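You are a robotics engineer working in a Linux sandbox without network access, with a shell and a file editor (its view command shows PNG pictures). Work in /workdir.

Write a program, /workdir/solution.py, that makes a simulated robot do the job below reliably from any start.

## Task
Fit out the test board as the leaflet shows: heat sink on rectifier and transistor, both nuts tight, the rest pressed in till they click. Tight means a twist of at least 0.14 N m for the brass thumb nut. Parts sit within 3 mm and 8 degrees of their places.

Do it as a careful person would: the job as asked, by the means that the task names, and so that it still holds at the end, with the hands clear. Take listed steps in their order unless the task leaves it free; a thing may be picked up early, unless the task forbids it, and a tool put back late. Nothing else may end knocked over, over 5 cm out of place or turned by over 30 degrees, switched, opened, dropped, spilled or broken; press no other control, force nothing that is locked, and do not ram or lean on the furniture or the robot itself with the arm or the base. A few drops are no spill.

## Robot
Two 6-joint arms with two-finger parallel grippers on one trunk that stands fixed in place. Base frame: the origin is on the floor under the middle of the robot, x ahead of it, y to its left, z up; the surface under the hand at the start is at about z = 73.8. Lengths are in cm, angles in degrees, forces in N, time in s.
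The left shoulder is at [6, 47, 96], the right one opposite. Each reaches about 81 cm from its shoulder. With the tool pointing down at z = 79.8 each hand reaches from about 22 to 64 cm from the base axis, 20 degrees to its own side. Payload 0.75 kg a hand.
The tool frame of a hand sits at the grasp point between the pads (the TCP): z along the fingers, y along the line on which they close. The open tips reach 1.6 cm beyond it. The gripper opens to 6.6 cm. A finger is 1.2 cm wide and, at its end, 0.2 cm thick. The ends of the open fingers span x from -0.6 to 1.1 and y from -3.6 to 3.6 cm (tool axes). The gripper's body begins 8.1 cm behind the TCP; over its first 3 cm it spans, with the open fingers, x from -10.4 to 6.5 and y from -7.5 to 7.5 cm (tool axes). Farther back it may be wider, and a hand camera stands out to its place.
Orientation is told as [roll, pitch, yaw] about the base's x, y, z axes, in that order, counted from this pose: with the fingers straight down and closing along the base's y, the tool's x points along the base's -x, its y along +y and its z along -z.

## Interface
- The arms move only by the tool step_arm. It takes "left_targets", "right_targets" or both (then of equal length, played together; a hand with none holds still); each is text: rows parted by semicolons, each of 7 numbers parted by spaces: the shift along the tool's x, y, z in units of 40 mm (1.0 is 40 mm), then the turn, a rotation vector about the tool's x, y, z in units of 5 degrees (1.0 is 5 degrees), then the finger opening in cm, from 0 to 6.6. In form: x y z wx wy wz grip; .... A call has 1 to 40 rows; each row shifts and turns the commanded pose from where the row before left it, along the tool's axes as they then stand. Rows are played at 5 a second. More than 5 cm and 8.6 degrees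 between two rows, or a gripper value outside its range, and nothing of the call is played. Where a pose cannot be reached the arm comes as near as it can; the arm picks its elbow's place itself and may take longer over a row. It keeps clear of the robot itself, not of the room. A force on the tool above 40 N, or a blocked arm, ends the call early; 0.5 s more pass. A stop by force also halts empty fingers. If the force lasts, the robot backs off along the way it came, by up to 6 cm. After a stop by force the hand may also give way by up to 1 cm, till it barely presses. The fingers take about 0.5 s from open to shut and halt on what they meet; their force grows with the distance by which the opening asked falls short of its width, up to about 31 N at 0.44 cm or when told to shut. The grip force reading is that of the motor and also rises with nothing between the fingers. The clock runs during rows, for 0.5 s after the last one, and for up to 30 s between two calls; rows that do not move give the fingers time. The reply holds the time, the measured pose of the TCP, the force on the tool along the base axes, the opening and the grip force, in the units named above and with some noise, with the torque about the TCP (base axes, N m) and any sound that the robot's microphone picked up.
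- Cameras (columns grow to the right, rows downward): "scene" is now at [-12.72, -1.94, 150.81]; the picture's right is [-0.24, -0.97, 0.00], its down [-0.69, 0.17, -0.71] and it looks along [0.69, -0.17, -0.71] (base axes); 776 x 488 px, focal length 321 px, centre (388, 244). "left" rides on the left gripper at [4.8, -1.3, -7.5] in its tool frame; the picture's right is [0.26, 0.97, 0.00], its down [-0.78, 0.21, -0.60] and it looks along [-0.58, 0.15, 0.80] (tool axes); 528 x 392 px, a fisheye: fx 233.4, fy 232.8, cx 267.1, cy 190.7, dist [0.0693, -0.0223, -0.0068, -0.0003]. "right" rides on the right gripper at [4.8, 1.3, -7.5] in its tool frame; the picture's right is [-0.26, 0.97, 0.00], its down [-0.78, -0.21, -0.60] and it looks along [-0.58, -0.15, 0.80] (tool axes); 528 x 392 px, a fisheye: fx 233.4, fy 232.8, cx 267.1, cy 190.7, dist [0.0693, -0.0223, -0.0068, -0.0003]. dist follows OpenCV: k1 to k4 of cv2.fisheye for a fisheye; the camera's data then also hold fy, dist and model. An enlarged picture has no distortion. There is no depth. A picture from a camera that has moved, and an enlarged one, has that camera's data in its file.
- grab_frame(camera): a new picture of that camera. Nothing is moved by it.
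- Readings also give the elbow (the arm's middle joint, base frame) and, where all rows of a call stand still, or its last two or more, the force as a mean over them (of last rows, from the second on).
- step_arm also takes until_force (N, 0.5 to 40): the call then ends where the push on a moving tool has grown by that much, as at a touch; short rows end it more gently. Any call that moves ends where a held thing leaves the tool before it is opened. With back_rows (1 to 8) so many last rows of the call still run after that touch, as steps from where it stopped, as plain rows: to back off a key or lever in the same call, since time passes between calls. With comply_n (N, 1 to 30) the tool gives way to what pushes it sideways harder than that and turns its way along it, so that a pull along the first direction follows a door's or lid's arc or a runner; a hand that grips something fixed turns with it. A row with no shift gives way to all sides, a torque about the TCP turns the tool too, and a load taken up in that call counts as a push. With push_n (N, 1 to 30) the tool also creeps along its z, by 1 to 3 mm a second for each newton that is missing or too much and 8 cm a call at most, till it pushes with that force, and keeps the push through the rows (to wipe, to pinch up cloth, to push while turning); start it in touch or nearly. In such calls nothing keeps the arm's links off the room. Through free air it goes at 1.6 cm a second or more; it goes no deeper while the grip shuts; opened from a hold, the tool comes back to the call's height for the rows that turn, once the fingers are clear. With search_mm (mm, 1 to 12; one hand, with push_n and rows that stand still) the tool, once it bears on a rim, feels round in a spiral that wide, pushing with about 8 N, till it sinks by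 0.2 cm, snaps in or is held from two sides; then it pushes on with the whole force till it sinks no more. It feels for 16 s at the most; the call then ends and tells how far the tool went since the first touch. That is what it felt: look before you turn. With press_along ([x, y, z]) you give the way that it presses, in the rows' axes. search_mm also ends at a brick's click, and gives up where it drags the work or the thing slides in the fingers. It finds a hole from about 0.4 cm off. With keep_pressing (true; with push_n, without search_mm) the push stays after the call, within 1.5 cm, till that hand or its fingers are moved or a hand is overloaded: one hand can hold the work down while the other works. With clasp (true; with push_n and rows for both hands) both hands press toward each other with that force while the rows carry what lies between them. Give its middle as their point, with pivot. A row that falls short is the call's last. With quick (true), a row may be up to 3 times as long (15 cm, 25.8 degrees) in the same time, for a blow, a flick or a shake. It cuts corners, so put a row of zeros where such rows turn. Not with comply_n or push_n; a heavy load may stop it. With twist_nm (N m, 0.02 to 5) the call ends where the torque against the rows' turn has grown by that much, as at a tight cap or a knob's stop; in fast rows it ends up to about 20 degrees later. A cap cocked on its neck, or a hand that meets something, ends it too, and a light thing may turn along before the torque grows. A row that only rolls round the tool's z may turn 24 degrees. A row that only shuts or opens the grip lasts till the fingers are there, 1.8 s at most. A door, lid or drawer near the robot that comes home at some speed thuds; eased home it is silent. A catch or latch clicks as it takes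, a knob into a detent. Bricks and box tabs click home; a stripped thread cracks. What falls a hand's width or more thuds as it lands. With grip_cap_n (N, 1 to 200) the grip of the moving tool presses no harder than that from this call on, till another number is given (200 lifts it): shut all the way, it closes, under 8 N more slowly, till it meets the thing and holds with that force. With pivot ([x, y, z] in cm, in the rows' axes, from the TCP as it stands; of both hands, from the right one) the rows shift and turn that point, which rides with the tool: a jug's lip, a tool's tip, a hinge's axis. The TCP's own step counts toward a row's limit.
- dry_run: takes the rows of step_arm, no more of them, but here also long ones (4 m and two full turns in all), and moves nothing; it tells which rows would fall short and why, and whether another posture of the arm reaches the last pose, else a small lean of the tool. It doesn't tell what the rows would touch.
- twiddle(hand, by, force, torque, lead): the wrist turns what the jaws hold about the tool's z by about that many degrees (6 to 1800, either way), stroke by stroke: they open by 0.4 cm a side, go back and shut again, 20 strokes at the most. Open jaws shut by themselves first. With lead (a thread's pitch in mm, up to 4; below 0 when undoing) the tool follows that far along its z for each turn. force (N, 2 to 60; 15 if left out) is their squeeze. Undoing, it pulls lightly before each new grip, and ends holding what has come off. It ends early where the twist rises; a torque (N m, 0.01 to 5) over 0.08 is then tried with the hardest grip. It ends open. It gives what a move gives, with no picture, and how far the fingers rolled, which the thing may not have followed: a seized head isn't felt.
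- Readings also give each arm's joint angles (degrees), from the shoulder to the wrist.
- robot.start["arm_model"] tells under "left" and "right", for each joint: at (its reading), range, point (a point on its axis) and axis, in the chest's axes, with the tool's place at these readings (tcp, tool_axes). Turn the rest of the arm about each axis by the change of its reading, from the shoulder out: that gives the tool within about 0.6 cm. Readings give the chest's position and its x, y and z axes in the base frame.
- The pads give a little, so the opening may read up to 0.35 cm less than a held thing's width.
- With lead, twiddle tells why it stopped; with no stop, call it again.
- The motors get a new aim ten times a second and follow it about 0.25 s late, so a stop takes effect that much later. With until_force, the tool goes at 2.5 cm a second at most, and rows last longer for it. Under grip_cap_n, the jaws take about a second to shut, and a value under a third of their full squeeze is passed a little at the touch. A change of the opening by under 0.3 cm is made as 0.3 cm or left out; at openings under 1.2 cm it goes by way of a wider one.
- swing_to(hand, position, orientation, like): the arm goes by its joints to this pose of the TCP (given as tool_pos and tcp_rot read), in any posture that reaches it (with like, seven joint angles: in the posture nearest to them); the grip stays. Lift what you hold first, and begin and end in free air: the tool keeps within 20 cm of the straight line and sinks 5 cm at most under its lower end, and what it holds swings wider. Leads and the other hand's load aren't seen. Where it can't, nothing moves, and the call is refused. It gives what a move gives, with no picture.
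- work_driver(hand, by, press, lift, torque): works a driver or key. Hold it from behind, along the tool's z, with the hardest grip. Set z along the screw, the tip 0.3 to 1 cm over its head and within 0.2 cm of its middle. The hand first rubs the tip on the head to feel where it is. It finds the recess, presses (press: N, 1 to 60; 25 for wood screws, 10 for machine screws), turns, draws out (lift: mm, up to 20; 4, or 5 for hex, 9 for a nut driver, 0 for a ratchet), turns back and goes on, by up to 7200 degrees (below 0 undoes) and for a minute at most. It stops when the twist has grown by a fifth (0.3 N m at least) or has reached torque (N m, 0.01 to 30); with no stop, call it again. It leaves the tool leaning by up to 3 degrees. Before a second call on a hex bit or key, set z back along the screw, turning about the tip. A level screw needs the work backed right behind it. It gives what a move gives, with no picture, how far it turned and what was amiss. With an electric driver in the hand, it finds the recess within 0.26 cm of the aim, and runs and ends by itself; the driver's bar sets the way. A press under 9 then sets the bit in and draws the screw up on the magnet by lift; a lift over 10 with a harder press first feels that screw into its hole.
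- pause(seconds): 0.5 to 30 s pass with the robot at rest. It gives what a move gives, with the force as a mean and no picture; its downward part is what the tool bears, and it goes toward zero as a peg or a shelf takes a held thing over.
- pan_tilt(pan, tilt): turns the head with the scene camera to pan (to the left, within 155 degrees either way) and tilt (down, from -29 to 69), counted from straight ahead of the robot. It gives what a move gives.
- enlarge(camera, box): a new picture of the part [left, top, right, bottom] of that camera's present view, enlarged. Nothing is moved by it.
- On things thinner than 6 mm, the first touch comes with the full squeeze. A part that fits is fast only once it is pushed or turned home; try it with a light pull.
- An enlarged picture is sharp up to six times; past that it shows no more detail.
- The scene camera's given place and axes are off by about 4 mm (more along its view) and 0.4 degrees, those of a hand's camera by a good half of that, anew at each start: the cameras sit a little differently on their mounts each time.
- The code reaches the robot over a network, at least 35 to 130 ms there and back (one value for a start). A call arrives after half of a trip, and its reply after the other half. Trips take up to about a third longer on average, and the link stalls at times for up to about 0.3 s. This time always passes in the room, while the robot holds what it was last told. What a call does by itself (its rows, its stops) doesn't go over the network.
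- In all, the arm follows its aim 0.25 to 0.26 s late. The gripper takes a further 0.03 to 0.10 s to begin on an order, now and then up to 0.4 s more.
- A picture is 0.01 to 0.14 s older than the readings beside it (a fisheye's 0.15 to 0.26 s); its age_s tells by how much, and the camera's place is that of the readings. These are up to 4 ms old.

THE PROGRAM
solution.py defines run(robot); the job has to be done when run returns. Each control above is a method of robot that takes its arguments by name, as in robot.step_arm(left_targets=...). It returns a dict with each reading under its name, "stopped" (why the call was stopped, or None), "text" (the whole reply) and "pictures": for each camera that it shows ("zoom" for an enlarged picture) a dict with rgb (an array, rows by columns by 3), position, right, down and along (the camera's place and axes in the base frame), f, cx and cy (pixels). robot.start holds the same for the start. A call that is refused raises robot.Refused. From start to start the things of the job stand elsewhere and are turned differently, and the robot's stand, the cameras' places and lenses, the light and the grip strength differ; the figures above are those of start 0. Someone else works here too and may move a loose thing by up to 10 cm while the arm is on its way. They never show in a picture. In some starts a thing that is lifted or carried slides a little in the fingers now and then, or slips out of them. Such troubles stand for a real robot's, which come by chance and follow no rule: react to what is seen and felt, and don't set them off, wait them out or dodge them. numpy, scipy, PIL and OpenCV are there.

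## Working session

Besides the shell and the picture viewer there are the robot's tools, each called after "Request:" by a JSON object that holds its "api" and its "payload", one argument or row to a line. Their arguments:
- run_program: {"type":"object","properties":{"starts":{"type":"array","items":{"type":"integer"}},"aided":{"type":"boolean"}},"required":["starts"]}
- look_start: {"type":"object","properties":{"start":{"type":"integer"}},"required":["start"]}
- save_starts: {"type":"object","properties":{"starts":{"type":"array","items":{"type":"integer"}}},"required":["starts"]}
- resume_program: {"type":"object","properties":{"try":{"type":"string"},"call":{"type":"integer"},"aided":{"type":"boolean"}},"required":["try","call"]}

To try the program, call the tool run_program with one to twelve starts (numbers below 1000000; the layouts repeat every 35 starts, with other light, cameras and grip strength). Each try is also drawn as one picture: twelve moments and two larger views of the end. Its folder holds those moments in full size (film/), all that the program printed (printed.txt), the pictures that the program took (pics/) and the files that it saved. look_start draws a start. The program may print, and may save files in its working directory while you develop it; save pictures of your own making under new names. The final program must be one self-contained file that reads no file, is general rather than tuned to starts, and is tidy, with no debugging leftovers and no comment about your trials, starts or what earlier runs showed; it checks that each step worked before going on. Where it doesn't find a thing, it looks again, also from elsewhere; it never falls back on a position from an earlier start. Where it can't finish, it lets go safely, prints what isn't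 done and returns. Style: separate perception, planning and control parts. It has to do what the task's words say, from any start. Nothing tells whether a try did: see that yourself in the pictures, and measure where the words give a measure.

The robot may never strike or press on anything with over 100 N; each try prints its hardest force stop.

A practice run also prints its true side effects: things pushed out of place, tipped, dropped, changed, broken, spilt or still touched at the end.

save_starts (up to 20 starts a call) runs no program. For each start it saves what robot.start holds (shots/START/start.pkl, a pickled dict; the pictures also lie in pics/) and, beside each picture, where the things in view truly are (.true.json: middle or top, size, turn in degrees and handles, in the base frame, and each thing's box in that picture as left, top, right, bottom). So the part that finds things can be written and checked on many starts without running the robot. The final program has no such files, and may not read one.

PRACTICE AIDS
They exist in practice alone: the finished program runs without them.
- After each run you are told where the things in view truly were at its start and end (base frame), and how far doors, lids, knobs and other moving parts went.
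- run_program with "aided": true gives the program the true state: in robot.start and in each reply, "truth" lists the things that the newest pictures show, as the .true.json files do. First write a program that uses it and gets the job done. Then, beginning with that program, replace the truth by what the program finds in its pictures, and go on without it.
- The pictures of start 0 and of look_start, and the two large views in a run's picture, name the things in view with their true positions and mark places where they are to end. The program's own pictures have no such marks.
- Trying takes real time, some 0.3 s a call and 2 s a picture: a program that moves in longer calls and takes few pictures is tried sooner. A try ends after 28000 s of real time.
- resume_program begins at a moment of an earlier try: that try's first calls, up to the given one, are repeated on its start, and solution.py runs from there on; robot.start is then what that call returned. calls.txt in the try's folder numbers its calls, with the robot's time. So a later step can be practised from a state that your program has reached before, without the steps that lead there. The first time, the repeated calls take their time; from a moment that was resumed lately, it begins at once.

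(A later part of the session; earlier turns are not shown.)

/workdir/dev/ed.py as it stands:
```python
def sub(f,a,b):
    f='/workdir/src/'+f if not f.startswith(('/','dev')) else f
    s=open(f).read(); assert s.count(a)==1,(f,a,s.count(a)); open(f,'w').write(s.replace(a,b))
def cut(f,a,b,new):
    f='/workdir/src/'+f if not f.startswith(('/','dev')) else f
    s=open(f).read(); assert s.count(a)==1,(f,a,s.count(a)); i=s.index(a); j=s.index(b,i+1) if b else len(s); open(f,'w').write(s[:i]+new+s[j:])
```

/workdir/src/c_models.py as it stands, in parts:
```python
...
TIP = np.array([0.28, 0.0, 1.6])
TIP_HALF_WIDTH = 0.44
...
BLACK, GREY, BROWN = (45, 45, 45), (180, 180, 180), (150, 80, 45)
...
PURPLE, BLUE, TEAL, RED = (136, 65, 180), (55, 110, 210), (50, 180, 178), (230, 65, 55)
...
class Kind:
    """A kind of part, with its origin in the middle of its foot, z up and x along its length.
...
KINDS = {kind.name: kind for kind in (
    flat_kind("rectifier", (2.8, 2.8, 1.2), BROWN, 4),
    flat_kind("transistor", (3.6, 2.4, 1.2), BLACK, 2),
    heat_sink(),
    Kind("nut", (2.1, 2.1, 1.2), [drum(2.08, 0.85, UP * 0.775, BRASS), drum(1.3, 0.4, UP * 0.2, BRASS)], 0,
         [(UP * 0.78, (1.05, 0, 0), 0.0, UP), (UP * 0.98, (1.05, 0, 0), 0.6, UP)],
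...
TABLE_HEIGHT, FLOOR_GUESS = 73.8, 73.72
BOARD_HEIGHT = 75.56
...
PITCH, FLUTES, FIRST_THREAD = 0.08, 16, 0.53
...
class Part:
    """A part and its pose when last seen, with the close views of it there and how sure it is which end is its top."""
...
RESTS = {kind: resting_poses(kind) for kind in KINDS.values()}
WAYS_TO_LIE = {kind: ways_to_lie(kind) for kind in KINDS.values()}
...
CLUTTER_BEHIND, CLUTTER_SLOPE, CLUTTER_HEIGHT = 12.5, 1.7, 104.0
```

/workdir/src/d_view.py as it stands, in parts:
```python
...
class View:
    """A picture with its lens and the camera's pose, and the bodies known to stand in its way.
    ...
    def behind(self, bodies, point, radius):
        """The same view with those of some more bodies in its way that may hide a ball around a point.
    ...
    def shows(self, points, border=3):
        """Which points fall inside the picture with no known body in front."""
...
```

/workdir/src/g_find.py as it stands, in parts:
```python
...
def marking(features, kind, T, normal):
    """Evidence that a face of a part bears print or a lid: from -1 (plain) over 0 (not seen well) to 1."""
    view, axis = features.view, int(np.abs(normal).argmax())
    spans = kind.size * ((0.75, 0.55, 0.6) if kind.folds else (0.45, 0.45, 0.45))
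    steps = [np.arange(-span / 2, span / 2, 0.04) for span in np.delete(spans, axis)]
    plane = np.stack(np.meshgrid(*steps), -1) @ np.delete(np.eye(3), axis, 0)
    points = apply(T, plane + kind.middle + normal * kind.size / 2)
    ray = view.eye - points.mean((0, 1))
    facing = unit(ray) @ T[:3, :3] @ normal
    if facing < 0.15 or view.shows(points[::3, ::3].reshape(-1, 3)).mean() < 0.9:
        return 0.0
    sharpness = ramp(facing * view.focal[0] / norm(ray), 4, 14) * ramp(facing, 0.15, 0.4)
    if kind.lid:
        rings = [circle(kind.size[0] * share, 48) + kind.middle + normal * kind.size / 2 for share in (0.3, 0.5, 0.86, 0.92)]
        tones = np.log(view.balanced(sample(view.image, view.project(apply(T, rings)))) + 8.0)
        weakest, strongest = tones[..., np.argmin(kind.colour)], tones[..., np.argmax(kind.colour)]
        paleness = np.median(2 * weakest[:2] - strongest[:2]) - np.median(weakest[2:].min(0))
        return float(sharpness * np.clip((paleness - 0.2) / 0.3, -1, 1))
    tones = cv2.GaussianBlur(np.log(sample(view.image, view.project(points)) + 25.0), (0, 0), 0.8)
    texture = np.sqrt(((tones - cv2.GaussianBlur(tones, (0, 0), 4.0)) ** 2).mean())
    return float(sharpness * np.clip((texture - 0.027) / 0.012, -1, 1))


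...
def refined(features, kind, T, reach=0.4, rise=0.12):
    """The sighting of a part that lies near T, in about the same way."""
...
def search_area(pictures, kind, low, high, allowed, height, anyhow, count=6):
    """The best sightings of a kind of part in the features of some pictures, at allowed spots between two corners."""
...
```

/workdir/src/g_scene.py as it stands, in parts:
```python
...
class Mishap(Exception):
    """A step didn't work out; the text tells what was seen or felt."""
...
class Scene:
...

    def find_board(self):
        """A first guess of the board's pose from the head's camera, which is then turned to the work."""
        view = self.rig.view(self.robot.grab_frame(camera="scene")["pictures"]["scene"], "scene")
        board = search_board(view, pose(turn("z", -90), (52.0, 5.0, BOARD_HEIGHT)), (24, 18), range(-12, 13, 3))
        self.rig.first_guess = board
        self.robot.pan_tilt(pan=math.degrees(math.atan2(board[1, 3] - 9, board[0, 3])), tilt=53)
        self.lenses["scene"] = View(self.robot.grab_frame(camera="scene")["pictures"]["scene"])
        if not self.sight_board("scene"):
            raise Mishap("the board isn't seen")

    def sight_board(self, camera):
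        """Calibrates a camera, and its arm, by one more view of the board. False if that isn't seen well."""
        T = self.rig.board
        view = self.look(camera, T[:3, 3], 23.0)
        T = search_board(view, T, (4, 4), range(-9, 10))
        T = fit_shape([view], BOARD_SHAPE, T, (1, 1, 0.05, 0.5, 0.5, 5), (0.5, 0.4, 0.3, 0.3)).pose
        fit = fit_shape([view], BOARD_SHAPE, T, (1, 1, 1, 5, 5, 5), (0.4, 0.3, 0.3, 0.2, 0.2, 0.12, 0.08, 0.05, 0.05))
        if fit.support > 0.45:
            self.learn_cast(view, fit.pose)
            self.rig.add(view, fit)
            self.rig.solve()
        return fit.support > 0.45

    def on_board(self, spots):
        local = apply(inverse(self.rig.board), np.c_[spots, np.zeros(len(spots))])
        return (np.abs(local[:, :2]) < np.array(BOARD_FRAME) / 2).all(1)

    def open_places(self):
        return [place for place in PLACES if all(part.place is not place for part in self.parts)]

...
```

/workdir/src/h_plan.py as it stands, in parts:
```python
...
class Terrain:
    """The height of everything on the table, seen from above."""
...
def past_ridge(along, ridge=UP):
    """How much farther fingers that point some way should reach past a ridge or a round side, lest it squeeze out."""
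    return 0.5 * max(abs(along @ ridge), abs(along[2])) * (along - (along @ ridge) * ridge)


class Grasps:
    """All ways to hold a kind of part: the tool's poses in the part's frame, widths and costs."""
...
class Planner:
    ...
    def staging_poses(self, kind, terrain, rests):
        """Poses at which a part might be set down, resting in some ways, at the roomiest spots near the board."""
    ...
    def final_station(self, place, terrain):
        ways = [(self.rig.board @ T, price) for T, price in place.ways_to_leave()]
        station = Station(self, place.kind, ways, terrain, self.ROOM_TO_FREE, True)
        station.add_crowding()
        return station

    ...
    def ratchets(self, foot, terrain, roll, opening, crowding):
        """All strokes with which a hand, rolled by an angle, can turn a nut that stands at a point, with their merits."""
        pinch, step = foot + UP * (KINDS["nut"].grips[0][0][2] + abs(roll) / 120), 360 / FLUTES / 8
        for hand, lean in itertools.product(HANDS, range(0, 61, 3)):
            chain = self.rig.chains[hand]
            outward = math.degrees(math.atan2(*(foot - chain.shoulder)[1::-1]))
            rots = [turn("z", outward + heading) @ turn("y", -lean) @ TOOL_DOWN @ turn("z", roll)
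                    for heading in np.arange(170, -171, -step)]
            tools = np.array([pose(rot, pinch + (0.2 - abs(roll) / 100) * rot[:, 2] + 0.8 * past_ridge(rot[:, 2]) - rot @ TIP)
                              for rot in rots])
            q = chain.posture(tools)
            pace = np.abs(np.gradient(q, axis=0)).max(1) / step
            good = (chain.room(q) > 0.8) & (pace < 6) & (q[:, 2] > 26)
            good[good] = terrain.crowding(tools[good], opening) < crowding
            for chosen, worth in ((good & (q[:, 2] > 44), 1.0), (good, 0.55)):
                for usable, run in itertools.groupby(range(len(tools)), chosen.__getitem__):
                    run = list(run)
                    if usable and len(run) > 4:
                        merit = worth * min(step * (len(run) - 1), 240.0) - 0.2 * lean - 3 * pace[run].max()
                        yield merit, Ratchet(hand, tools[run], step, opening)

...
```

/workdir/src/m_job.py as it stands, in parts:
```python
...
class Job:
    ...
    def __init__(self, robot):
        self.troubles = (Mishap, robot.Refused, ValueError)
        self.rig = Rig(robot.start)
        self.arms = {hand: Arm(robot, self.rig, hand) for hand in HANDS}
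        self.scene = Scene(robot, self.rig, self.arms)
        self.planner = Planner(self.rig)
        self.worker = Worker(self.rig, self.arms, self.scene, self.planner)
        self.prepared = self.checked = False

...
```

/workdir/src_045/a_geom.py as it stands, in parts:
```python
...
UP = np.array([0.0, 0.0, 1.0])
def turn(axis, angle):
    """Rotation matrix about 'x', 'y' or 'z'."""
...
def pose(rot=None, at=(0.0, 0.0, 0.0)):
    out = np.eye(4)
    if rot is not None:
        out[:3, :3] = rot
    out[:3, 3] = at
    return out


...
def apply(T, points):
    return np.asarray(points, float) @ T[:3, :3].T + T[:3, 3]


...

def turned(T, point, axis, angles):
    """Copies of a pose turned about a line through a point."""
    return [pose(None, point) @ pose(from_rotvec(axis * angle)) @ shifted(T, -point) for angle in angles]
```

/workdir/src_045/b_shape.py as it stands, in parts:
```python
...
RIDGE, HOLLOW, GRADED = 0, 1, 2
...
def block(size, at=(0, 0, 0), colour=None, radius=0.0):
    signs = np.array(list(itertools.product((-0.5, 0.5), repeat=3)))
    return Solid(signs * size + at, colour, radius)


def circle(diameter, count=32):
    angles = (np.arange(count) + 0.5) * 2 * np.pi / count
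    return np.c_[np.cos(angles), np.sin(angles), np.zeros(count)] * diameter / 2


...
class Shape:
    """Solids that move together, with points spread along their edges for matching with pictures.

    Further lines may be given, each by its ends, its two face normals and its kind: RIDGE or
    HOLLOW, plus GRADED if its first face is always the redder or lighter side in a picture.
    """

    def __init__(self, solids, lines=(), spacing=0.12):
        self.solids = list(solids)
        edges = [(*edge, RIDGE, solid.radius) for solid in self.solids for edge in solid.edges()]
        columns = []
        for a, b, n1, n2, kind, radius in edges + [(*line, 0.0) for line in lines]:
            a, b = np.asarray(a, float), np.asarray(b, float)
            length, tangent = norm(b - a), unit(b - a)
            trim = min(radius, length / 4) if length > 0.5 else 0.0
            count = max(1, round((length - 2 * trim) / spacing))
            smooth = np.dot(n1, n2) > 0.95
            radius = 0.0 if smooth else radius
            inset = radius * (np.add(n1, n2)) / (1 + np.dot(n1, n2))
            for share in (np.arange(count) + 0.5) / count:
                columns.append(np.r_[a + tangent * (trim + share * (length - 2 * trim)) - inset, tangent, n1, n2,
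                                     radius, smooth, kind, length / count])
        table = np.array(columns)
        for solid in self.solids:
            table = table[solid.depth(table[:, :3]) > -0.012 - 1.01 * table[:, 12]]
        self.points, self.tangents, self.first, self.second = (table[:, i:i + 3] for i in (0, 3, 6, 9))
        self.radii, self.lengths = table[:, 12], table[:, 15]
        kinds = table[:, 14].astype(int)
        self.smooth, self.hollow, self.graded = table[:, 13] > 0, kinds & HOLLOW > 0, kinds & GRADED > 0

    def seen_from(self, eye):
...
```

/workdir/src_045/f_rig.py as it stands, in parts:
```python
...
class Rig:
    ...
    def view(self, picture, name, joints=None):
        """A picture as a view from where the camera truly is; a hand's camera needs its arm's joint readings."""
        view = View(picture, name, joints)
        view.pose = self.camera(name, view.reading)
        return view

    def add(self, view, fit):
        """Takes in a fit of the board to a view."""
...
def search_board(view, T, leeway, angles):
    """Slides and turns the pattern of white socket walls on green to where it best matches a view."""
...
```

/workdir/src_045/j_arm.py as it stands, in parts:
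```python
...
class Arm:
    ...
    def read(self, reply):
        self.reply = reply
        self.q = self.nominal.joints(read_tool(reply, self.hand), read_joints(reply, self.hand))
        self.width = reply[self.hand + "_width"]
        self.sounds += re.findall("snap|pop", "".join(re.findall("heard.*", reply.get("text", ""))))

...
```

```bash
cd /workdir && cat src/e_kin.py src/f_rig.py src/j_arm.py; cat dev/x1.py dev/mk.sh
```

```text
# =============================================================================================
# Models: arm kinematics
# =============================================================================================

HANDS = ("left", "right")
TOOL_DOWN = np.diag([-1.0, 1.0, -1.0])


def tool_pose(position, roll_pitch_yaw):
    return pose(Rotation.from_euler("xyz", roll_pitch_yaw, degrees=True).as_matrix() @ TOOL_DOWN, position)


class Chain:
    """One arm: waist, shoulder, elbow, forearm roll, wrist pitch and wrist roll.

    Joint angles are counted as they are read; zeros holds what the true angles have more.
    """

    def __init__(self, model, chest):
        self.zeros = np.zeros(6)
        points = np.array(model["point"])
        self.shoulder = points[1] + chest
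        self.sense = model["axis"][0][2]
        self.upper = norm(points[3] - points[1])
        self.fore = norm(points[5] - points[3])
        self.hand = norm(np.array(model["tcp"]) - points[5])
        elbow = points[3] - points[1]
        azimuth = math.radians(self.sense * model["at"][0])
        outward = elbow[0] * math.cos(azimuth) + elbow[1] * math.sin(azimuth)
        self.crank = math.degrees(math.atan2(outward, elbow[2])) - model["at"][1]
        self.low, self.high = np.delete(np.array(model["range"], float), 2, axis=0).T
        self.low[2:5], self.high[3] = (self.crank + 4.0, -150.0, 8.0), 150.0

    def frames(self, q):
        """Tool pose, and a point and the axis of each joint."""
        s, q = self.sense, q + self.zeros
        waist = turn("z", s * q[0])
        elbow = self.shoulder + self.upper * (waist @ turn("y", q[1] + self.crank))[:, 2]
        fore = waist @ turn("y", q[1] + q[2])
        wrist = elbow + self.fore * fore[:, 2]
        rolled = fore @ turn("z", s * q[3])
        rot = rolled @ turn("y", q[4]) @ turn("z", s * q[5])
        points = np.array([self.shoulder, self.shoulder, elbow, wrist, wrist, wrist])
        axes = np.array([s * UP, waist[:, 1], waist[:, 1], s * fore[:, 2], rolled[:, 1], s * rot[:, 2]])
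        return pose(rot, wrist + self.hand * rot[:, 2]), points, axes

    def forward(self, q):
        return self.frames(q)[0]

    def jacobian(self, q, point=None):
        """Shift (cm) of a point on the tool and turn (degrees) per degree of each joint."""
        T, points, axes = self.frames(q)
        point = T[:3, 3] if point is None else point
        return np.vstack([np.radians(np.cross(axes, point - points)).T, axes.T])

    def posture(self, T):
        """Joint angles for tool poses, with the wrist bent down and whatever the limits; nan if too far."""
        x, y, z = np.moveaxis(T[..., :3, 3] - self.hand * T[..., :3, 2] - self.shoulder, -1, 0)
        bend = (x * x + y * y + z * z - self.upper ** 2 - self.fore ** 2) / (2 * self.upper * self.fore)
        bend = np.arccos(np.where(np.abs(bend) < 1, bend, np.nan))
        upper = np.arctan2(np.hypot(x, y), z) - np.arctan2(self.fore * np.sin(bend),
                                                           self.upper + self.fore * np.cos(bend))
        azimuth = np.arctan2(y, x)
        ca, sa, cf, sf = (f(angle)[..., None] for angle in (azimuth, upper + bend) for f in (np.cos, np.sin))
        outward = ca * T[..., 0, :3] + sa * T[..., 1, :3]
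        sideways = ca * T[..., 1, :3] - sa * T[..., 0, :3]
        under, ahead = cf * outward - sf * T[..., 2, :3], sf * outward + cf * T[..., 2, :3]
        s, crank = self.sense, math.radians(self.crank)
        q = np.stack([s * azimuth, upper - crank, bend + crank, s * np.arctan2(sideways[..., 2], under[..., 2]),
                      np.arccos(np.clip(ahead[..., 2], -1, 1)), s * np.arctan2(ahead[..., 1], -ahead[..., 0])], -1)
        return wrapped(np.degrees(q) - self.zeros)

    def room(self, q):
        """Degrees from the nearest joint limit; far below zero where there is no posture."""
        return np.nan_to_num(np.minimum(q - self.low, self.high - q).min(-1), nan=-99.0)

    def solve(self, T, room=0.0):
        """Joint angles at least so far within the limits; None if there are none."""
        q = self.posture(T)
        return q if self.room(q) >= room else None

    def eased(self, q):
        """A posture short of the shoulder's limit with the fingertips where q has them and the tool turned a little."""
        excess, goal = q[1] + 0.4 - self.high[1], self.forward(q)
        weights = np.array([50.0, 50.0, 50.0, 1.0, 1.0, 1.0])
        for count in range(3 * (excess > 0)):
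            q = q - np.eye(6)[1] * excess * (count == 0)
            T = self.forward(q)
            miss = np.r_[apply(goal, TIP) - apply(T, TIP), difference(goal, T)[3:]]
            rows = self.jacobian(q, apply(T, TIP)) * weights[:, None] * (np.arange(6) != 1)
            q = q + np.linalg.lstsq(rows, miss * weights, rcond=None)[0]
        return q

    def joints(self, T, rounded):
        """Joint angles from a reading of the tool's pose and the coarser readings of the joints."""
        weights = 1 / np.array([0.01, 0.01, 0.01, 0.04, 0.04, 0.04])
        rows = np.vstack([self.jacobian(rounded) * weights[:, None], np.eye(6) / 0.05])
        miss = np.r_[difference(T, self.forward(rounded)) * weights, np.zeros(6)]
        return rounded + np.linalg.lstsq(rows, miss, rcond=None)[0]

    def torques(self, q, force, twist=0.0):
        """What the joints must give (N m) for the fingertips to push down with a force and twist clockwise."""
        rows = self.jacobian(q, apply(self.forward(q), TIP))
        return -np.degrees(rows[2]) * force / 100 - rows[5] * twist

    def weight(self, q):
        """Torque (N m) of the arm's own weight about each joint."""
        T, points, axes = self.frames(q)
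        elbow, wrist = points[2], points[3]
        masses = ((0.79, 2, 0.3 * self.shoulder + 0.7 * elbow), (0.73, 3, 0.38 * elbow + 0.62 * wrist),
                  (0.12, 5, wrist + 4.7 * T[:3, 2]), (0.6, 6, wrist + 10.5 * T[:3, 2] - 2.4 * T[:3, 0]))
        torque = np.zeros(6)
        for mass, joints, centre in masses:
            lever = centre - points[:joints]
            torque[:joints] += 0.0981 * mass * (axes[:joints, 1] * lever[:, 0] - axes[:joints, 0] * lever[:, 1])
        return torque


# =============================================================================================
# Perception: calibration of arms and cameras against the board
# =============================================================================================

def read_joints(reply, hand):
    return np.delete(np.array(reply[hand + "_joint angles"], float), 2)


def read_tool(reply, hand):
    return tool_pose(reply[hand + "_tool_pos"], reply[hand + "_tcp_rot"])


class Rig:
    """The board's pose and the errors of joint zeros and camera mounts that explain all views of it."""

    SLOTS = {"board": slice(0, 6), "scene": slice(6, 12), "left": slice(12, 18), "right": slice(18, 24)}
    ZEROS = {"left": slice(24, 30), "right": slice(30, 36)}
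    BASES = {"left": slice(36, 39), "right": slice(39, 42)}
    SPREAD = np.r_[5, 5, 0.02, 0.02, 0.02, 5, [0.3] * 3, [0.3] * 3, [0.13, 0.13, 0.13, 0.2, 0.2, 0.2] * 2,
                   [1.0, 0.6, 0.7, 3.0, 3.0, 3.0] * 2, [0.1] * 6]
    SLACK = np.array([0.04, 0.05, 0.06, 0.15, 0.15, 0.3])

    def __init__(self, start):
        chest = np.array(start["chest position"], float)
        self.nominal = {hand: Chain(start["arm_model"][hand], chest) for hand in HANDS}
        self.chains = {hand: Chain(start["arm_model"][hand], chest) for hand in HANDS}
        self.mounts = {hand: pose(read_tool(start, hand)[:3, :3].T @ camera_pose(start["pictures"][hand])[:3, :3],
                                  CAMERA_PLACES[hand]) for hand in HANDS}
        self.errors = np.zeros(len(self.SPREAD))
        self.first_guess = None
        self.sightings = []

    @property
    def board(self):
        return nudged(self.first_guess, self.errors[self.SLOTS["board"]])

    def mount(self, hand):
        return nudged(self.mounts[hand], self.errors[self.SLOTS[hand]])

    def camera(self, name, reading):
        """True pose of a camera."""
        if name == "scene":
            return reading @ nudged(np.eye(4), self.errors[self.SLOTS["scene"]])
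        return self.chains[name].forward(reading) @ self.mount(name)

    def view(self, picture, name, joints=None):
        """A picture as a view from where the camera truly is; a hand's camera needs its arm's joint readings."""
        view = View(picture, name, joints)
        view.pose = self.camera(name, view.reading)
        return view

    def add(self, view, fit):
        """Takes in a fit of the board to a view."""
        spread = np.linalg.inv(0.15 * fit.information + np.eye(6) * 1e-3)
        spread += np.diag([0.015, 0.015, 0.015, 0.06, 0.06, 0.04]) ** 2
        if view.camera != "scene":
            slack = self.chains[view.camera].jacobian(view.reading, fit.pose[:3, 3]) * self.SLACK
            spread += slack @ slack.T
        whiten = np.linalg.inv(np.linalg.cholesky(spread))
        self.sightings.append((view.camera, view.reading, inverse(view.pose) @ fit.pose, whiten))

    def misfit(self, sighting):
        """Whitened disagreement of a sighting with the estimate, and its change with each error."""
        name, reading, relative, whiten = sighting
        camera = self.camera(name, reading)
        seen = camera @ relative
        slope = np.zeros((6, len(self.SPREAD)))
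        slope[:, self.SLOTS["board"]] = -np.eye(6)
        axes = reading[:3, :3] if name == "scene" else self.chains[name].forward(reading)[:3, :3]
        swing = np.radians(np.cross(axes.T, seen[:3, 3] - camera[:3, 3])).T
        slope[:, self.SLOTS[name]] = np.block([[axes, swing], [np.zeros((3, 3)), axes]])
        if name != "scene":
            slope[:, self.ZEROS[name]] = self.chains[name].jacobian(reading, seen[:3, 3])
            slope[:3, self.BASES[name]] = np.eye(3)
        return whiten @ difference(seen, self.board), whiten @ slope

    def solve(self, rounds=4):
        """Updates the estimate; sightings that disagree with the rest count for little."""
        for count in range(rounds):
            normal, pull = np.diag(self.SPREAD ** -2.0), -self.errors / self.SPREAD ** 2
            for miss, slope in map(self.misfit, self.sightings):
                trust = 1.0 if count == 0 and len(self.sightings) < 12 else 1 / (1 + miss @ miss / 30)
                normal += trust * slope.T @ slope
                pull -= trust * slope.T @ miss
            self.errors += np.linalg.solve(normal, pull)
            self.correct_chains()

    def correct_chains(self):
        for hand, chain in self.chains.items():
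            chain.zeros = self.errors[self.ZEROS[hand]]
            chain.shoulder = self.nominal[hand].shoulder + self.errors[self.BASES[hand]]


def rectified(view, T, size, scale):
    """What a view shows of the plane z = 0 of a frame, around its origin, and where it shows it."""
    xs, ys = np.meshgrid(*[(np.arange(round(length * scale)) - round(length * scale) / 2) / scale for length in size])
    points = apply(T, np.stack([xs, ys, np.zeros_like(xs)], -1))
    shown = view.shows(points[::4, ::4].reshape(-1, 3)).reshape(points[::4, ::4].shape[:2])
    return sample(view.image, view.project(points)), cv2.resize(shown.astype(np.float32), xs.shape[::-1])


def search_board(view, T, leeway, angles):
    """Slides and turns the pattern of white socket walls on green to where it best matches a view."""
    scale, size = 8, np.array([24.0, 20.0])
    image, shown = rectified(view, shifted(T, UP * 0.5), size + 2 * np.asarray(leeway), scale)
    red, green, blue = np.ascontiguousarray(image.transpose(2, 0, 1))
    thin = np.clip(cv2.morphologyEx(red, cv2.MORPH_TOPHAT, np.ones((7, 7))) / 100, 0, 1)
    walls = thin * shown * cv2.dilate(((green > 1.3 * red) & (green > 1.1 * blue)).astype(np.uint8), np.ones((7, 7)))
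    walls = cv2.GaussianBlur(walls, (0, 0), 1.5) - cv2.GaussianBlur(walls, (0, 0), 6)
    best = None
    for angle in angles:
        pattern = np.zeros((size[::-1] * scale).astype(int), np.float32)
        for place in SOCKETS:
            corners = (place.rim(0.17, 0.0) @ turn("z", angle).T)[:, :2] + size / 2
            cv2.polylines(pattern, [np.int32(corners * scale * 16)], True, 1, 2, cv2.LINE_8, 4)
        _, score, _, at = cv2.minMaxLoc(cv2.matchTemplate(walls, pattern, cv2.TM_CCORR))
        if best is None or score > best[0]:
            best = score, angle, np.array(at) / scale - leeway
    return T @ pose(turn("z", best[1]), (*best[2], 0.0))


# =============================================================================================
# Control: one arm
# =============================================================================================

class Arm:
    """Moves an arm by rows, leading each joint by what friction, weight and a wanted push take away.

    What is still missed at the end of a free move goes into a bias, which holds near that place.
    """

    PLAY = np.array([0.28, 0.27, 0.40, 0.12, 0.13, 0.30])
    PLAY_UNDER_WEIGHT = np.array([0.0, 0.064, 0.0, 0.0, 0.0, 0.0])
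    SAG = np.array([0.0, 0.16, 0.15, 0.8, 0.5, 0.0])
    GIVE = np.array([0.6, 0.21, 0.21, 1.12, 0.54, 1.4])

    def __init__(self, robot, rig, hand):
        self.robot, self.hand = robot, hand
        self.chain, self.nominal = rig.chains[hand], rig.nominal[hand]
        self.opening = FULL_OPENING
        self.bias, self.doubt = np.zeros(6), 3.0
        self.play_of_joints = self.PLAY.copy()
        self.sounds, self.astray, self.calls = [], False, 0
        self.read(robot.start)
        self.command = self.nominal.forward(self.q)

    def read(self, reply):
        self.reply = reply
        self.q = self.nominal.joints(read_tool(reply, self.hand), read_joints(reply, self.hand))
        self.width = reply[self.hand + "_width"]
        self.sounds += re.findall("snap|pop", "".join(re.findall("heard.*", reply.get("text", ""))))

    @property
    def tool(self):
        return self.chain.forward(self.q)

    @property
    def heard_click(self):
        """Whether a catch has taken, and not let go again, since the list of sounds was last emptied."""
        return self.sounds[-1:] == ["snap"]

    def aim(self, q, way=0.0, load=0.0):
        """The command that takes the joints to q, coming this way (per joint 1, -1, or 0 to rest there)."""
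        weight = self.chain.weight(q)
        aim = q + way * (self.play_of_joints + self.PLAY_UNDER_WEIGHT * abs(weight)) - self.SAG * weight + self.GIVE * load
        return nudged(self.nominal.forward(np.clip(aim, self.nominal.low, self.nominal.high)), self.bias)

    def swing(self, q):
        """A move by the joints through free air, after which the commanded pose is known exactly."""
        self.bias, self.doubt = np.zeros(6), 3.0
        T = self.aim(q)
        angles = Rotation.from_matrix(T[:3, :3] @ TOOL_DOWN).as_euler("xyz", degrees=True)
        self.read(self.robot.swing_to(hand=self.hand, position=T[:3, 3].tolist(), orientation=angles.tolist(),
                                      like=np.insert(q, 2, 0.0).tolist()))
        self.command, self.astray, self.calls = T, False, 0

    def play(self, aims, openings=None, **options):
        """Sends commanded poses as rows."""
        openings = [self.opening] * len(aims) if openings is None else openings
        rows, last = [], self.command
        for aim, opening in zip(aims, openings):
            start, step = last, difference(aim, last)
            count = 1 + int(max(norm(step[:3]) / 4.6, norm(step[3:]) / 8.2))
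            for i in range(count):
                between = nudged(start, step * (i + 1) / count)
                relative = inverse(last) @ between
                rows.append((between, np.r_[relative[:3, 3] / 4, to_rotvec(relative[:3, :3]) / 5, opening]))
                last = between
        for first in range(0, len(rows), 40):
            batch = rows[first:first + 40]
            text = ";".join(" ".join("%.5f" % value for value in row) for _, row in batch)
            self.read(self.robot.step_arm(**{self.hand + "_targets": text}, **options))
            self.command, self.opening, self.calls = batch[-1][0], batch[-1][1][6], self.calls + 1
            trouble = self.reply["stopped"] or "".join(re.findall("out of reach.*", self.reply["text"]))
            if trouble:
                self.command, self.astray = self.nominal.forward(self.q), True
                raise (Slip if "left the tool" in trouble else Mishap)(f"the {self.hand} arm stopped: {trouble}")

    def aims(self, path, loads=None):
        """Commands for joint postures, one a row, each with the torques that the joints are to give."""
        aims, last, way = [], self.q, np.zeros(6)
        for i, q in enumerate(path):
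            moving = np.abs(q - last) > 0.03
            way, last = np.where(moving, np.sign(q - last), way), np.where(moving, q, last)
            aims.append(self.aim(q, way, 0.0 if loads is None else loads[i]))
        return aims

    def follow(self, path, opening=None, familiar=False):
        """Goes through joint postures and comes to rest at the last, in free air; a new opening is taken halfway.

        familiar tells that the bias was learnt there.
        """
        path = [self.chain.eased(q) for q in path]
        goal = self.nominal.forward(path[-1])
        change = difference(goal, self.nominal.forward(self.q))
        distance = 0.0 if familiar else norm(change[:3]) + norm(change[3:]) / 3
        self.bias *= max(0.0, 1 - distance / 60)
        self.doubt = min(3.0, self.doubt + (0.1 if familiar else 0.03) + (distance / 12) ** 2)
        aims = self.aims(path)
        aims += aims[-1:] * 2 + [self.aim(path[-1])]
        self.play(aims, [self.opening if opening is None or 2 * i < len(path) else opening for i in range(len(aims))])
        self.learn_play(*self.nominal.posture(np.array(aims[-2:]))[:, 0])
        gain = self.doubt / (self.doubt + 1)
        self.bias += gain * np.clip(difference(goal, self.nominal.forward(self.q)), -0.6, 0.6)
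        self.doubt *= 1 - gain

    def close_in(self, tool):
        """Corrects the way to a pose till the fingertips are there or stand on something; tells how far off they stay."""
        miss, before = apply(self.tool, TIP) - apply(tool, TIP), 1.1
        for _ in range(4):
            if norm(miss) < 0.17 or miss[2] > max(0.3, before - 0.06):
                break
            self.follow(self.line(tool))
            miss, before = apply(self.tool, TIP) - apply(tool, TIP), miss[2]
        return miss

    def learn_play(self, leading, resting):
        """Learns the waist's play from how far it stayed behind the last command that led it."""
        if abs(leading - resting) > 0.05:
            behind = np.clip(np.sign(leading - resting) * (leading - self.q[0]), 0.1, 0.5)
            self.play_of_joints[0] += 0.08 * (behind - self.play_of_joints[0])

    def bear_down(self, path, force, rows=3, kept=0.0):
        """Goes through joint postures, keeping one downward push at the fingertips, and then builds up another."""
        path = [self.chain.eased(q) for q in path]
        forces = np.r_[np.full(len(path), kept), np.linspace(kept, force, rows + 1)[1:], force]
        self.play(self.aims(path + path[-1:] * (rows + 1), np.outer(forces, self.chain.torques(path[-1], 1.0))))

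    def line(self, *poses, step=0.5, start=None):
        """Postures along straight ways through tool poses."""
        tools, start = [], self.tool if start is None else start
        for T in poses:
            change = difference(T, start)
            count = max(1, math.ceil(max(norm(change[:3]), norm(change[3:]) / 4) / step))
            tools += [nudged(start, change * (i + 1) / count) for i in range(count)]
            start = T
        path = self.chain.posture(np.array(tools))
        if not np.isfinite(path).all():
            raise Mishap("a pose is out of reach")
        return path

    def rise(self, height):
        self.follow(self.line(shifted(self.tool, UP * height)))

    def relax(self):
        """Takes all push off the tool where it stands."""
        self.play([self.aim(self.q)] * 2)

    def regain(self):
        """After a stop, whose commanded pose isn't told, rises into free air and takes up a known one."""
        if self.astray:
            self.rise(4.0)
            self.swing(self.chain.posture(shifted(self.tool, UP)))

    def set_fingers(self, opening, **options):
        self.play([self.command] * 3, [opening] * 3, **options)
def start_no(): return int(os.getcwd().split('start')[-1])
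def _nutlog(w,tag):
    job=G.job
    if all(job.worker.parked(a) for a in job.arms.values()):
        for o in HANDS: job.scene.look(o,job.arms[o].tool[:3,3]-UP*30,2)
        job.scene.look('scene',w.nut.centre,4); note('NUT',tag,w.place.at[0],'h %.3f'%w.height,truth(w.nut))
_sh,_tn=Wrench.seen_height,Worker.tighten_nuts
def _sh2(s):
    h=_sh(s); _nutlog(s,'seen'); return h
def _tn2(s):
    _tn(s); s.clear_view()
    for w in s.wrenches.values(): _nutlog(w,'tight')
Wrench.seen_height,Worker.tighten_nuts=_sh2,_tn2
def run(robot):
    G.views=[]; G.max_mishaps=8
    if 35<=start_no()<350: Worker.tighten_nuts=lambda s:setattr(s,'nuts_tight',True)
    try:
        job=begin(robot); job.build(); print('checked',job.checked)
    except Enough as e: print('end',e)
    checkpoint(job,G.views)
#!/bin/bash
cd /workdir; cat src/*.py dev/harness.py $1 > solution.py; python3 -m py_compile solution.py
```

```bash
cd /workdir && python3 - <<'E'
exec(open('/workdir/dev/ed.py').read())
cut('g_scene.py','    def find_board(self):','    def sight_board(','''    def head_picture(self):
        return self.robot.grab_frame(camera="scene")["pictures"]["scene"]

    def find_board(self):
        """Searches the table for the board with the head's camera, turned other ways if need be, and faces the work."""
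        ahead = pose(turn("z", -90), (52.0, 5.0, BOARD_HEIGHT))
        for next_pan in (0.0, 25.0, -25.0, 0.0):
            board = search_board(self.rig.view(self.head_picture(), "scene"), ahead, (24, 18), range(-12, 13, 3))
            self.rig.first_guess = board
            self.robot.pan_tilt(pan=math.degrees(math.atan2(board[1, 3] - 9, board[0, 3])), tilt=53)
            self.lenses["scene"] = View(self.head_picture())
            if self.sight_board("scene"):
                return
            self.robot.pan_tilt(pan=next_pan, tilt=50)
        raise Mishap("the board isn't seen")

''')
sub('a_geom.py','180.0\n\n\n\ndef turned','180.0\n\n\ndef turned')
sub('m_job.py','(Mishap, robot.Refused, ValueError)','(Mishap, robot.Refused, ValueError, IndexError)')
E
cat > dev/final.sh <<'E'
#!/bin/bash
cd /workdir; python3 - <<'P'
import glob,re
parts=[''.join(l for l in open(f) if not l.rstrip().endswith('#DEV')).strip('\n') for f in sorted(glob.glob('src/*.py'))]
open('final.py','w').write('\n\n\n'.join(parts)+'\n')
P
python3 -m py_compile final.py
E
bash dev/final.sh; wc final.py; awk 'length>120' final.py | wc -l; awk 'length>125' final.py | wc -l; python3 - <<'E'
import re,ast,collections
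s=open('/workdir/final.py').read(); t=ast.parse(s)
words=collections.Counter(re.findall(r'[A-Za-z_]\w*',s))
names=set()
for n in ast.walk(t):
    if isinstance(n,(ast.FunctionDef,ast.ClassDef)): names.add(n.name)
    if isinstance(n,ast.Name) and isinstance(n.ctx,ast.Store): names.add(n.id)
    if isinstance(n,ast.Attribute) and isinstance(n.ctx,ast.Store): names.add(n.attr)
    if isinstance(n,ast.arg): names.add(n.arg)
print([n for n in names if words[n]<2])
loads={n.attr for n in ast.walk(t) if isinstance(n,ast.Attribute) and isinstance(n.ctx,ast.Load)}
print({n.attr for n in ast.walk(t) if isinstance(n,ast.Attribute) and isinstance(n.ctx,ast.Store)}-loads)
for f in ast.walk(t):
    if isinstance(f,ast.FunctionDef):
        st={n.id for n in ast.walk(f) if isinstance(n,ast.Name) and isinstance(n.ctx,ast.Store)}|{a.arg for a in f.args.args}
        ld={n.id for n in ast.walk(f) if isinstance(n,ast.Name) and isinstance(n.ctx,ast.Load)}
        u=st-ld-{'_','self'}
        if u: print(f.name,u)
E
grep -n "HOLLOW\|hollow" final.py; grep -n "note(\|truth\|on_progress\|on_mishap" final.py
```

```text
  2741  16812 141611 final.py
21
2
[]
set()
102:RIDGE, HOLLOW, GRADED = 0, 1, 2
168:    HOLLOW, plus GRADED if its first face is always the redder or lighter side in a picture.
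192:        self.smooth, self.hollow, self.graded = table[:, 13] > 0, kinds & HOLLOW > 0, kinds & GRADED > 0
198:        outline = ((one > 0) != (two > 0)) & ~self.hollow
205:        away[self.hollow[index]] *= -1
```

```bash
cd /workdir && python3 - <<'E'
exec(open('/workdir/dev/ed.py').read())
sub('b_shape.py','RIDGE, HOLLOW, GRADED = 0, 1, 2','PLAIN, GRADED = 0, 1')
sub('b_shape.py','''    Further lines may be given, each by its ends, its two face normals and its kind: RIDGE or
    HOLLOW, plus GRADED if its first face is always the redder or lighter side in a picture.''','''    Further lines may be given, each by its ends, its two face normals and its kind: GRADED if its
    first face is always the redder or lighter side in a picture, else PLAIN.''')
sub('b_shape.py','(*edge, RIDGE, solid.radius)','(*edge, PLAIN, solid.radius)')
sub('b_shape.py','''        kinds = table[:, 14].astype(int)
        self.smooth, self.hollow, self.graded = table[:, 13] > 0, kinds & HOLLOW > 0, kinds & GRADED > 0
''','''        self.smooth, self.graded = table[:, 13] > 0, table[:, 14] == GRADED
''')
sub('b_shape.py','outline = ((one > 0) != (two > 0)) & ~self.hollow','outline = (one > 0) != (two > 0)')
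sub('b_shape.py','        away[self.hollow[index]] *= -1\n','')
E
sed -i 's/RIDGE/PLAIN/g' src/c_models.py; bash dev/final.sh; grep -n RIDGE final.py; awk 'length>120 {print FILENAME": "$0}' src/*.py | grep -v '#DEV'
```

```text
src/c_models.py:     Kind("control card", (4.4, 1.0, 3.4), [block((4.4, 1.0, 0.79), UP * 0.395, BLUE), block((4.4, 0.19, 2.6), UP * 2.09, BLUE)]
src/c_models.py:             return [(pose(turn("z", yaw) @ turn("y", roll), self.at + UP * self.kind.size[0] * abs(math.radians(roll)) / 2),
src/c_models.py: MAT_SPOTS = np.array([(x, y, TABLE_HEIGHT - BOARD_HEIGHT) for x in np.arange(-18, 18.1, 0.5) for y in np.arange(-15, -1, 0.5)
src/g_find.py:         rings = [circle(kind.size[0] * share, 48) + kind.middle + normal * kind.size / 2 for share in (0.3, 0.5, 0.86, 0.92)]
src/g_scene.py:         self.greys[view.camera] = np.vstack([self.greys[view.camera], tones[(tones.min(1) > 30) & (tones.max(1) < 245)]])
src/g_scene.py:             sightings += search_area(pictures, kind, low, high, lambda spots: ~self.on_board(spots), FLOOR_GUESS, anyhow)
src/g_scene.py:         """Sightings of a kind of part that sits, well or askew, in an open place: in any that is shown, or near a point."""
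src/g_scene.py:         return [refined(features, kind, T, 0.16) for T in starts if features.view.shows(apply(T, UP * kind.size[2]), 12)[0]
src/g_scene.py:         """Corrects the pose of a nut that should be on its stud, and tells how high it stands; None if it isn't there."""
src/h_plan.py:         behind[:] = np.minimum(BOARD_HEIGHT + CLUTTER_SLOPE * self.CELL * np.arange(len(behind)), CLUTTER_HEIGHT)[:, None]
src/h_plan.py:         tools = np.array([pose(rot, point - rot @ self.VIEWED * stretch) for rot in rots for stretch in (1, 1 + span / 8)])
src/h_plan.py:         """The first carry of the cheapest series from a station to the first of some others; a direct one pays a toll."""
src/h_plan.py:         tools = np.array([pose(rot, spot - rot @ (TIP + np.sign(-rot[2, 0].round(2)) * np.array([TIP_HALF_WIDTH, 0, 0])))
src/h_plan.py:         """All strokes with which a hand, rolled by an angle, can turn a nut that stands at a point, with their merits."""
src/h_plan.py:             tools = np.array([pose(rot, pinch + (0.2 - abs(roll) / 100) * rot[:, 2] + 0.8 * past_ridge(rot[:, 2]) - rot @ TIP)
src/h_plan.py:         """The best stroke for a nut; where room is scant, the fingers open less and one is raised over its neighbours."""
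src/h_plan.py:             terrain = Terrain(self.rig.board, parts + [Part(other.kind, self.rig.board @ other.pose) for other in filled])
src/j_arm.py:         aim = q + way * (self.play_of_joints + self.PLAY_UNDER_WEIGHT * abs(weight)) - self.SAG * weight + self.GIVE * load
src/j_arm.py:         """Corrects the way to a pose till the fingertips are there or stand on something; tells how far off they stay."""
src/k_skills.py:         poses = (np.array(self.planner.staging_poses(kind, terrain, RESTS[kind]))[:, None] @ kind.alike).reshape(-1, 4, 4)
src/k_skills.py:         """Turns the nut on till it has withstood the hardest grip in so many strokes in a row, then gives it a long one.
```

```bash
cd /workdir && python3 - <<'E'
exec(open('/workdir/dev/ed.py').read())
sub('c_models.py','''    Kind("control card", (4.4, 1.0, 3.4), [block((4.4, 1.0, 0.79), UP * 0.395, BLUE), block((4.4, 0.19, 2.6), UP * 2.09, BLUE)]
         + [block((2.2, 0.2, 0.9), (0, y, 2.06), BLACK) for y in (-0.195, 0.195)], 2,
''','''    Kind("control card", (4.4, 1.0, 3.4), [block((4.4, 1.0, 0.79), UP * 0.395, BLUE),
                                           block((4.4, 0.19, 2.6), UP * 2.09, BLUE),
                                           block((2.2, 0.2, 0.9), (0, -0.195, 2.06), BLACK),
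                                           block((2.2, 0.2, 0.9), (0, 0.195, 2.06), BLACK)], 2,
''')
sub('c_models.py','''            return [(pose(turn("z", yaw) @ turn("y", roll), self.at + UP * self.kind.size[0] * abs(math.radians(roll)) / 2),
''','''            half = self.kind.size[0] / 2
            return [(pose(turn("z", yaw) @ turn("y", roll), self.at + UP * half * abs(math.radians(roll))),
''')
sub('c_models.py','''MAT_SPOTS = np.array([(x, y, TABLE_HEIGHT - BOARD_HEIGHT) for x in np.arange(-18, 18.1, 0.5) for y in np.arange(-15, -1, 0.5)
''','''MAT_SPOTS = np.array([(x, y, TABLE_HEIGHT - BOARD_HEIGHT)
                      for x in np.arange(-18, 18.1, 0.5) for y in np.arange(-15, -1, 0.5)
''')
sub('g_find.py','''        rings = [circle(kind.size[0] * share, 48) + kind.middle + normal * kind.size / 2 for share in (0.3, 0.5, 0.86, 0.92)]
''','''        rings = [circle(kind.size[0] * share, 48) + face for share in (0.3, 0.5, 0.86, 0.92)]
''')
sub('g_find.py','''    points = apply(T, plane + kind.middle + normal * kind.size / 2)
''','''    face = kind.middle + normal * kind.size / 2
    points = apply(T, plane + face)
''')
sub('g_scene.py','''        self.greys[view.camera] = np.vstack([self.greys[view.camera], tones[(tones.min(1) > 30) & (tones.max(1) < 245)]])
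''','''        unclipped = (tones.min(1) > 30) & (tones.max(1) < 245)
        self.greys[view.camera] = np.vstack([self.greys[view.camera], tones[unclipped]])
''')
sub('g_scene.py','''search_area(pictures, kind, low, high, lambda spots: ~self.on_board(spots), FLOOR_GUESS, anyhow)''','''search_area(pictures, kind, low, high, self.off_board, FLOOR_GUESS, anyhow)''')
sub('g_scene.py','''    def open_places(self):''','''    def off_board(self, spots):
        return ~self.on_board(spots)

    def open_places(self):''')
sub('g_scene.py','in an open place: in any that is shown, or near a point."""','in an open place: in any, or in one near a point."""')
sub('g_scene.py','''        return [refined(features, kind, T, 0.16) for T in starts if features.view.shows(apply(T, UP * kind.size[2]), 12)[0]
''','''        return [refined(features, kind, T, 0.16) for T in starts
                if features.view.shows(apply(T, UP * kind.size[2]), 12)[0]
''')
sub('g_scene.py','Corrects the pose of a nut that should be on its stud, and tells how high it stands; None if it isn\'t there.','Corrects the pose of a nut on its stud, and tells how high it stands; None if it isn\'t there.')
sub('h_plan.py','''        behind[:] = np.minimum(BOARD_HEIGHT + CLUTTER_SLOPE * self.CELL * np.arange(len(behind)), CLUTTER_HEIGHT)[:, None]
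''','''        slope = BOARD_HEIGHT + CLUTTER_SLOPE * self.CELL * np.arange(len(behind))
        behind[:] = np.minimum(slope, CLUTTER_HEIGHT)[:, None]
''')
sub('h_plan.py','''        tools = np.array([pose(rot, point - rot @ self.VIEWED * stretch) for rot in rots for stretch in (1, 1 + span / 8)])
''','''        tools = np.array([pose(rot, point - rot @ self.VIEWED * stretch)
                          for rot in rots for stretch in (1, 1 + span / 8)])
''')
sub('h_plan.py','The first carry of the cheapest series from a station to the first of some others; a direct one pays a toll.','The first carry of the cheapest series from a station to the first of some ends; a direct one pays a toll.')
sub('h_plan.py','''        tools = np.array([pose(rot, spot - rot @ (TIP + np.sign(-rot[2, 0].round(2)) * np.array([TIP_HALF_WIDTH, 0, 0])))
                          for rot in rots])
''','''        corner = np.array([TIP_HALF_WIDTH, 0.0, 0.0])
        tools = np.array([pose(rot, spot - rot @ (TIP + np.sign(-rot[2, 0].round(2)) * corner)) for rot in rots])
''')
sub('h_plan.py','All strokes with which a hand, rolled by an angle, can turn a nut that stands at a point, with their merits.','All strokes with which a hand, rolled by an angle, can turn a nut at a point, with their merits.')
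sub('h_plan.py','''            tools = np.array([pose(rot, pinch + (0.2 - abs(roll) / 100) * rot[:, 2] + 0.8 * past_ridge(rot[:, 2]) - rot @ TIP)
''','''            tools = np.array([pose(rot, pinch + depth * rot[:, 2] + 0.8 * past_ridge(rot[:, 2]) - rot @ TIP)
''')
sub('h_plan.py','''        pinch, step = foot + UP * (KINDS["nut"].grips[0][0][2] + abs(roll) / 120), 360 / FLUTES / 8
''','''        pinch, depth = foot + UP * (KINDS["nut"].grips[0][0][2] + abs(roll) / 120), 0.2 - abs(roll) / 100
        step = 360 / FLUTES / 8
''')
sub('h_plan.py','The best stroke for a nut; where room is scant, the fingers open less and one is raised over its neighbours.','The best stroke for a nut; where room is scant, the fingers open less and one is raised.')
sub('h_plan.py','''            terrain = Terrain(self.rig.board, parts + [Part(other.kind, self.rig.board @ other.pose) for other in filled])
            station = self.final_station(place, terrain)
''','''            added = [Part(other.kind, self.rig.board @ other.pose) for other in filled]
            station = self.final_station(place, Terrain(self.rig.board, parts + added))
''')
sub('j_arm.py','''        aim = q + way * (self.play_of_joints + self.PLAY_UNDER_WEIGHT * abs(weight)) - self.SAG * weight + self.GIVE * load
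''','''        play = self.play_of_joints + self.PLAY_UNDER_WEIGHT * abs(weight)
        aim = q + way * play - self.SAG * weight + self.GIVE * load
''')
sub('j_arm.py','Corrects the way to a pose till the fingertips are there or stand on something; tells how far off they stay.','Corrects the way to a pose till the fingertips are there or stand on something; tells their miss.')
sub('k_skills.py','''        poses = (np.array(self.planner.staging_poses(kind, terrain, RESTS[kind]))[:, None] @ kind.alike).reshape(-1, 4, 4)
''','''        poses = np.array([T @ alike for T in self.planner.staging_poses(kind, terrain, RESTS[kind])
                          for alike in kind.alike]).reshape(-1, 4, 4)
''')
sub('k_skills.py','in so many strokes in a row, then gives it a long one.','in so many strokes in a row, then a long one.')
E
bash dev/final.sh; awk 'length>120' final.py; bash dev/mk.sh dev/x1.py; OMP_NUM_THREADS=1 python3 - <<'E'
exec(open('/workdir/dev/lib.py').read())
k=KINDS['control card']; print(len(Grasps(k).tools),[T[2,:3].round(2) for T in RESTS[k]],len(WAYS_TO_LIE[k]),k.marked)
E
OMP_NUM_THREADS=1 timeout 400 python3 dev/n8.py control 2 '045_start39*' '045_start429' '045_start426'; rm -rf src_047; cp -r src src_047; df -h /workdir | tail -1
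```

```text
262 [array([-0.00, -0.99, -0.12]), array([0.00, 0.00, 1.00]), array([-0.00,  0.00, -1.00]), array([-1.00,  0.00,  0.00])] 144 False
392 8 960:.53/.88>.54/.91 976:.64/.94>.56/.94 993:.44/.80>.57/.95 1064:.50/.84>.57/.96
398 4 915:.55/.94>.55/.96 929:.69/.94>.59/.94
399 4 810:.55/.89>.55/.91 825:.57/.92>.60/.95
429 10 1431:.61/.95>.56/.96 1448:.59/.89>.56/.91 1508:.45/.92>.46/.96 1524:.52/.87>.61/.94 1528:.48/.81>.44/.74
426 6 970:.63/.96>.58/.98 984:.58/.94>.54/.95 997:.61/.89>.57/.92
/dev/vda        252G   15G   67G  18% /
```

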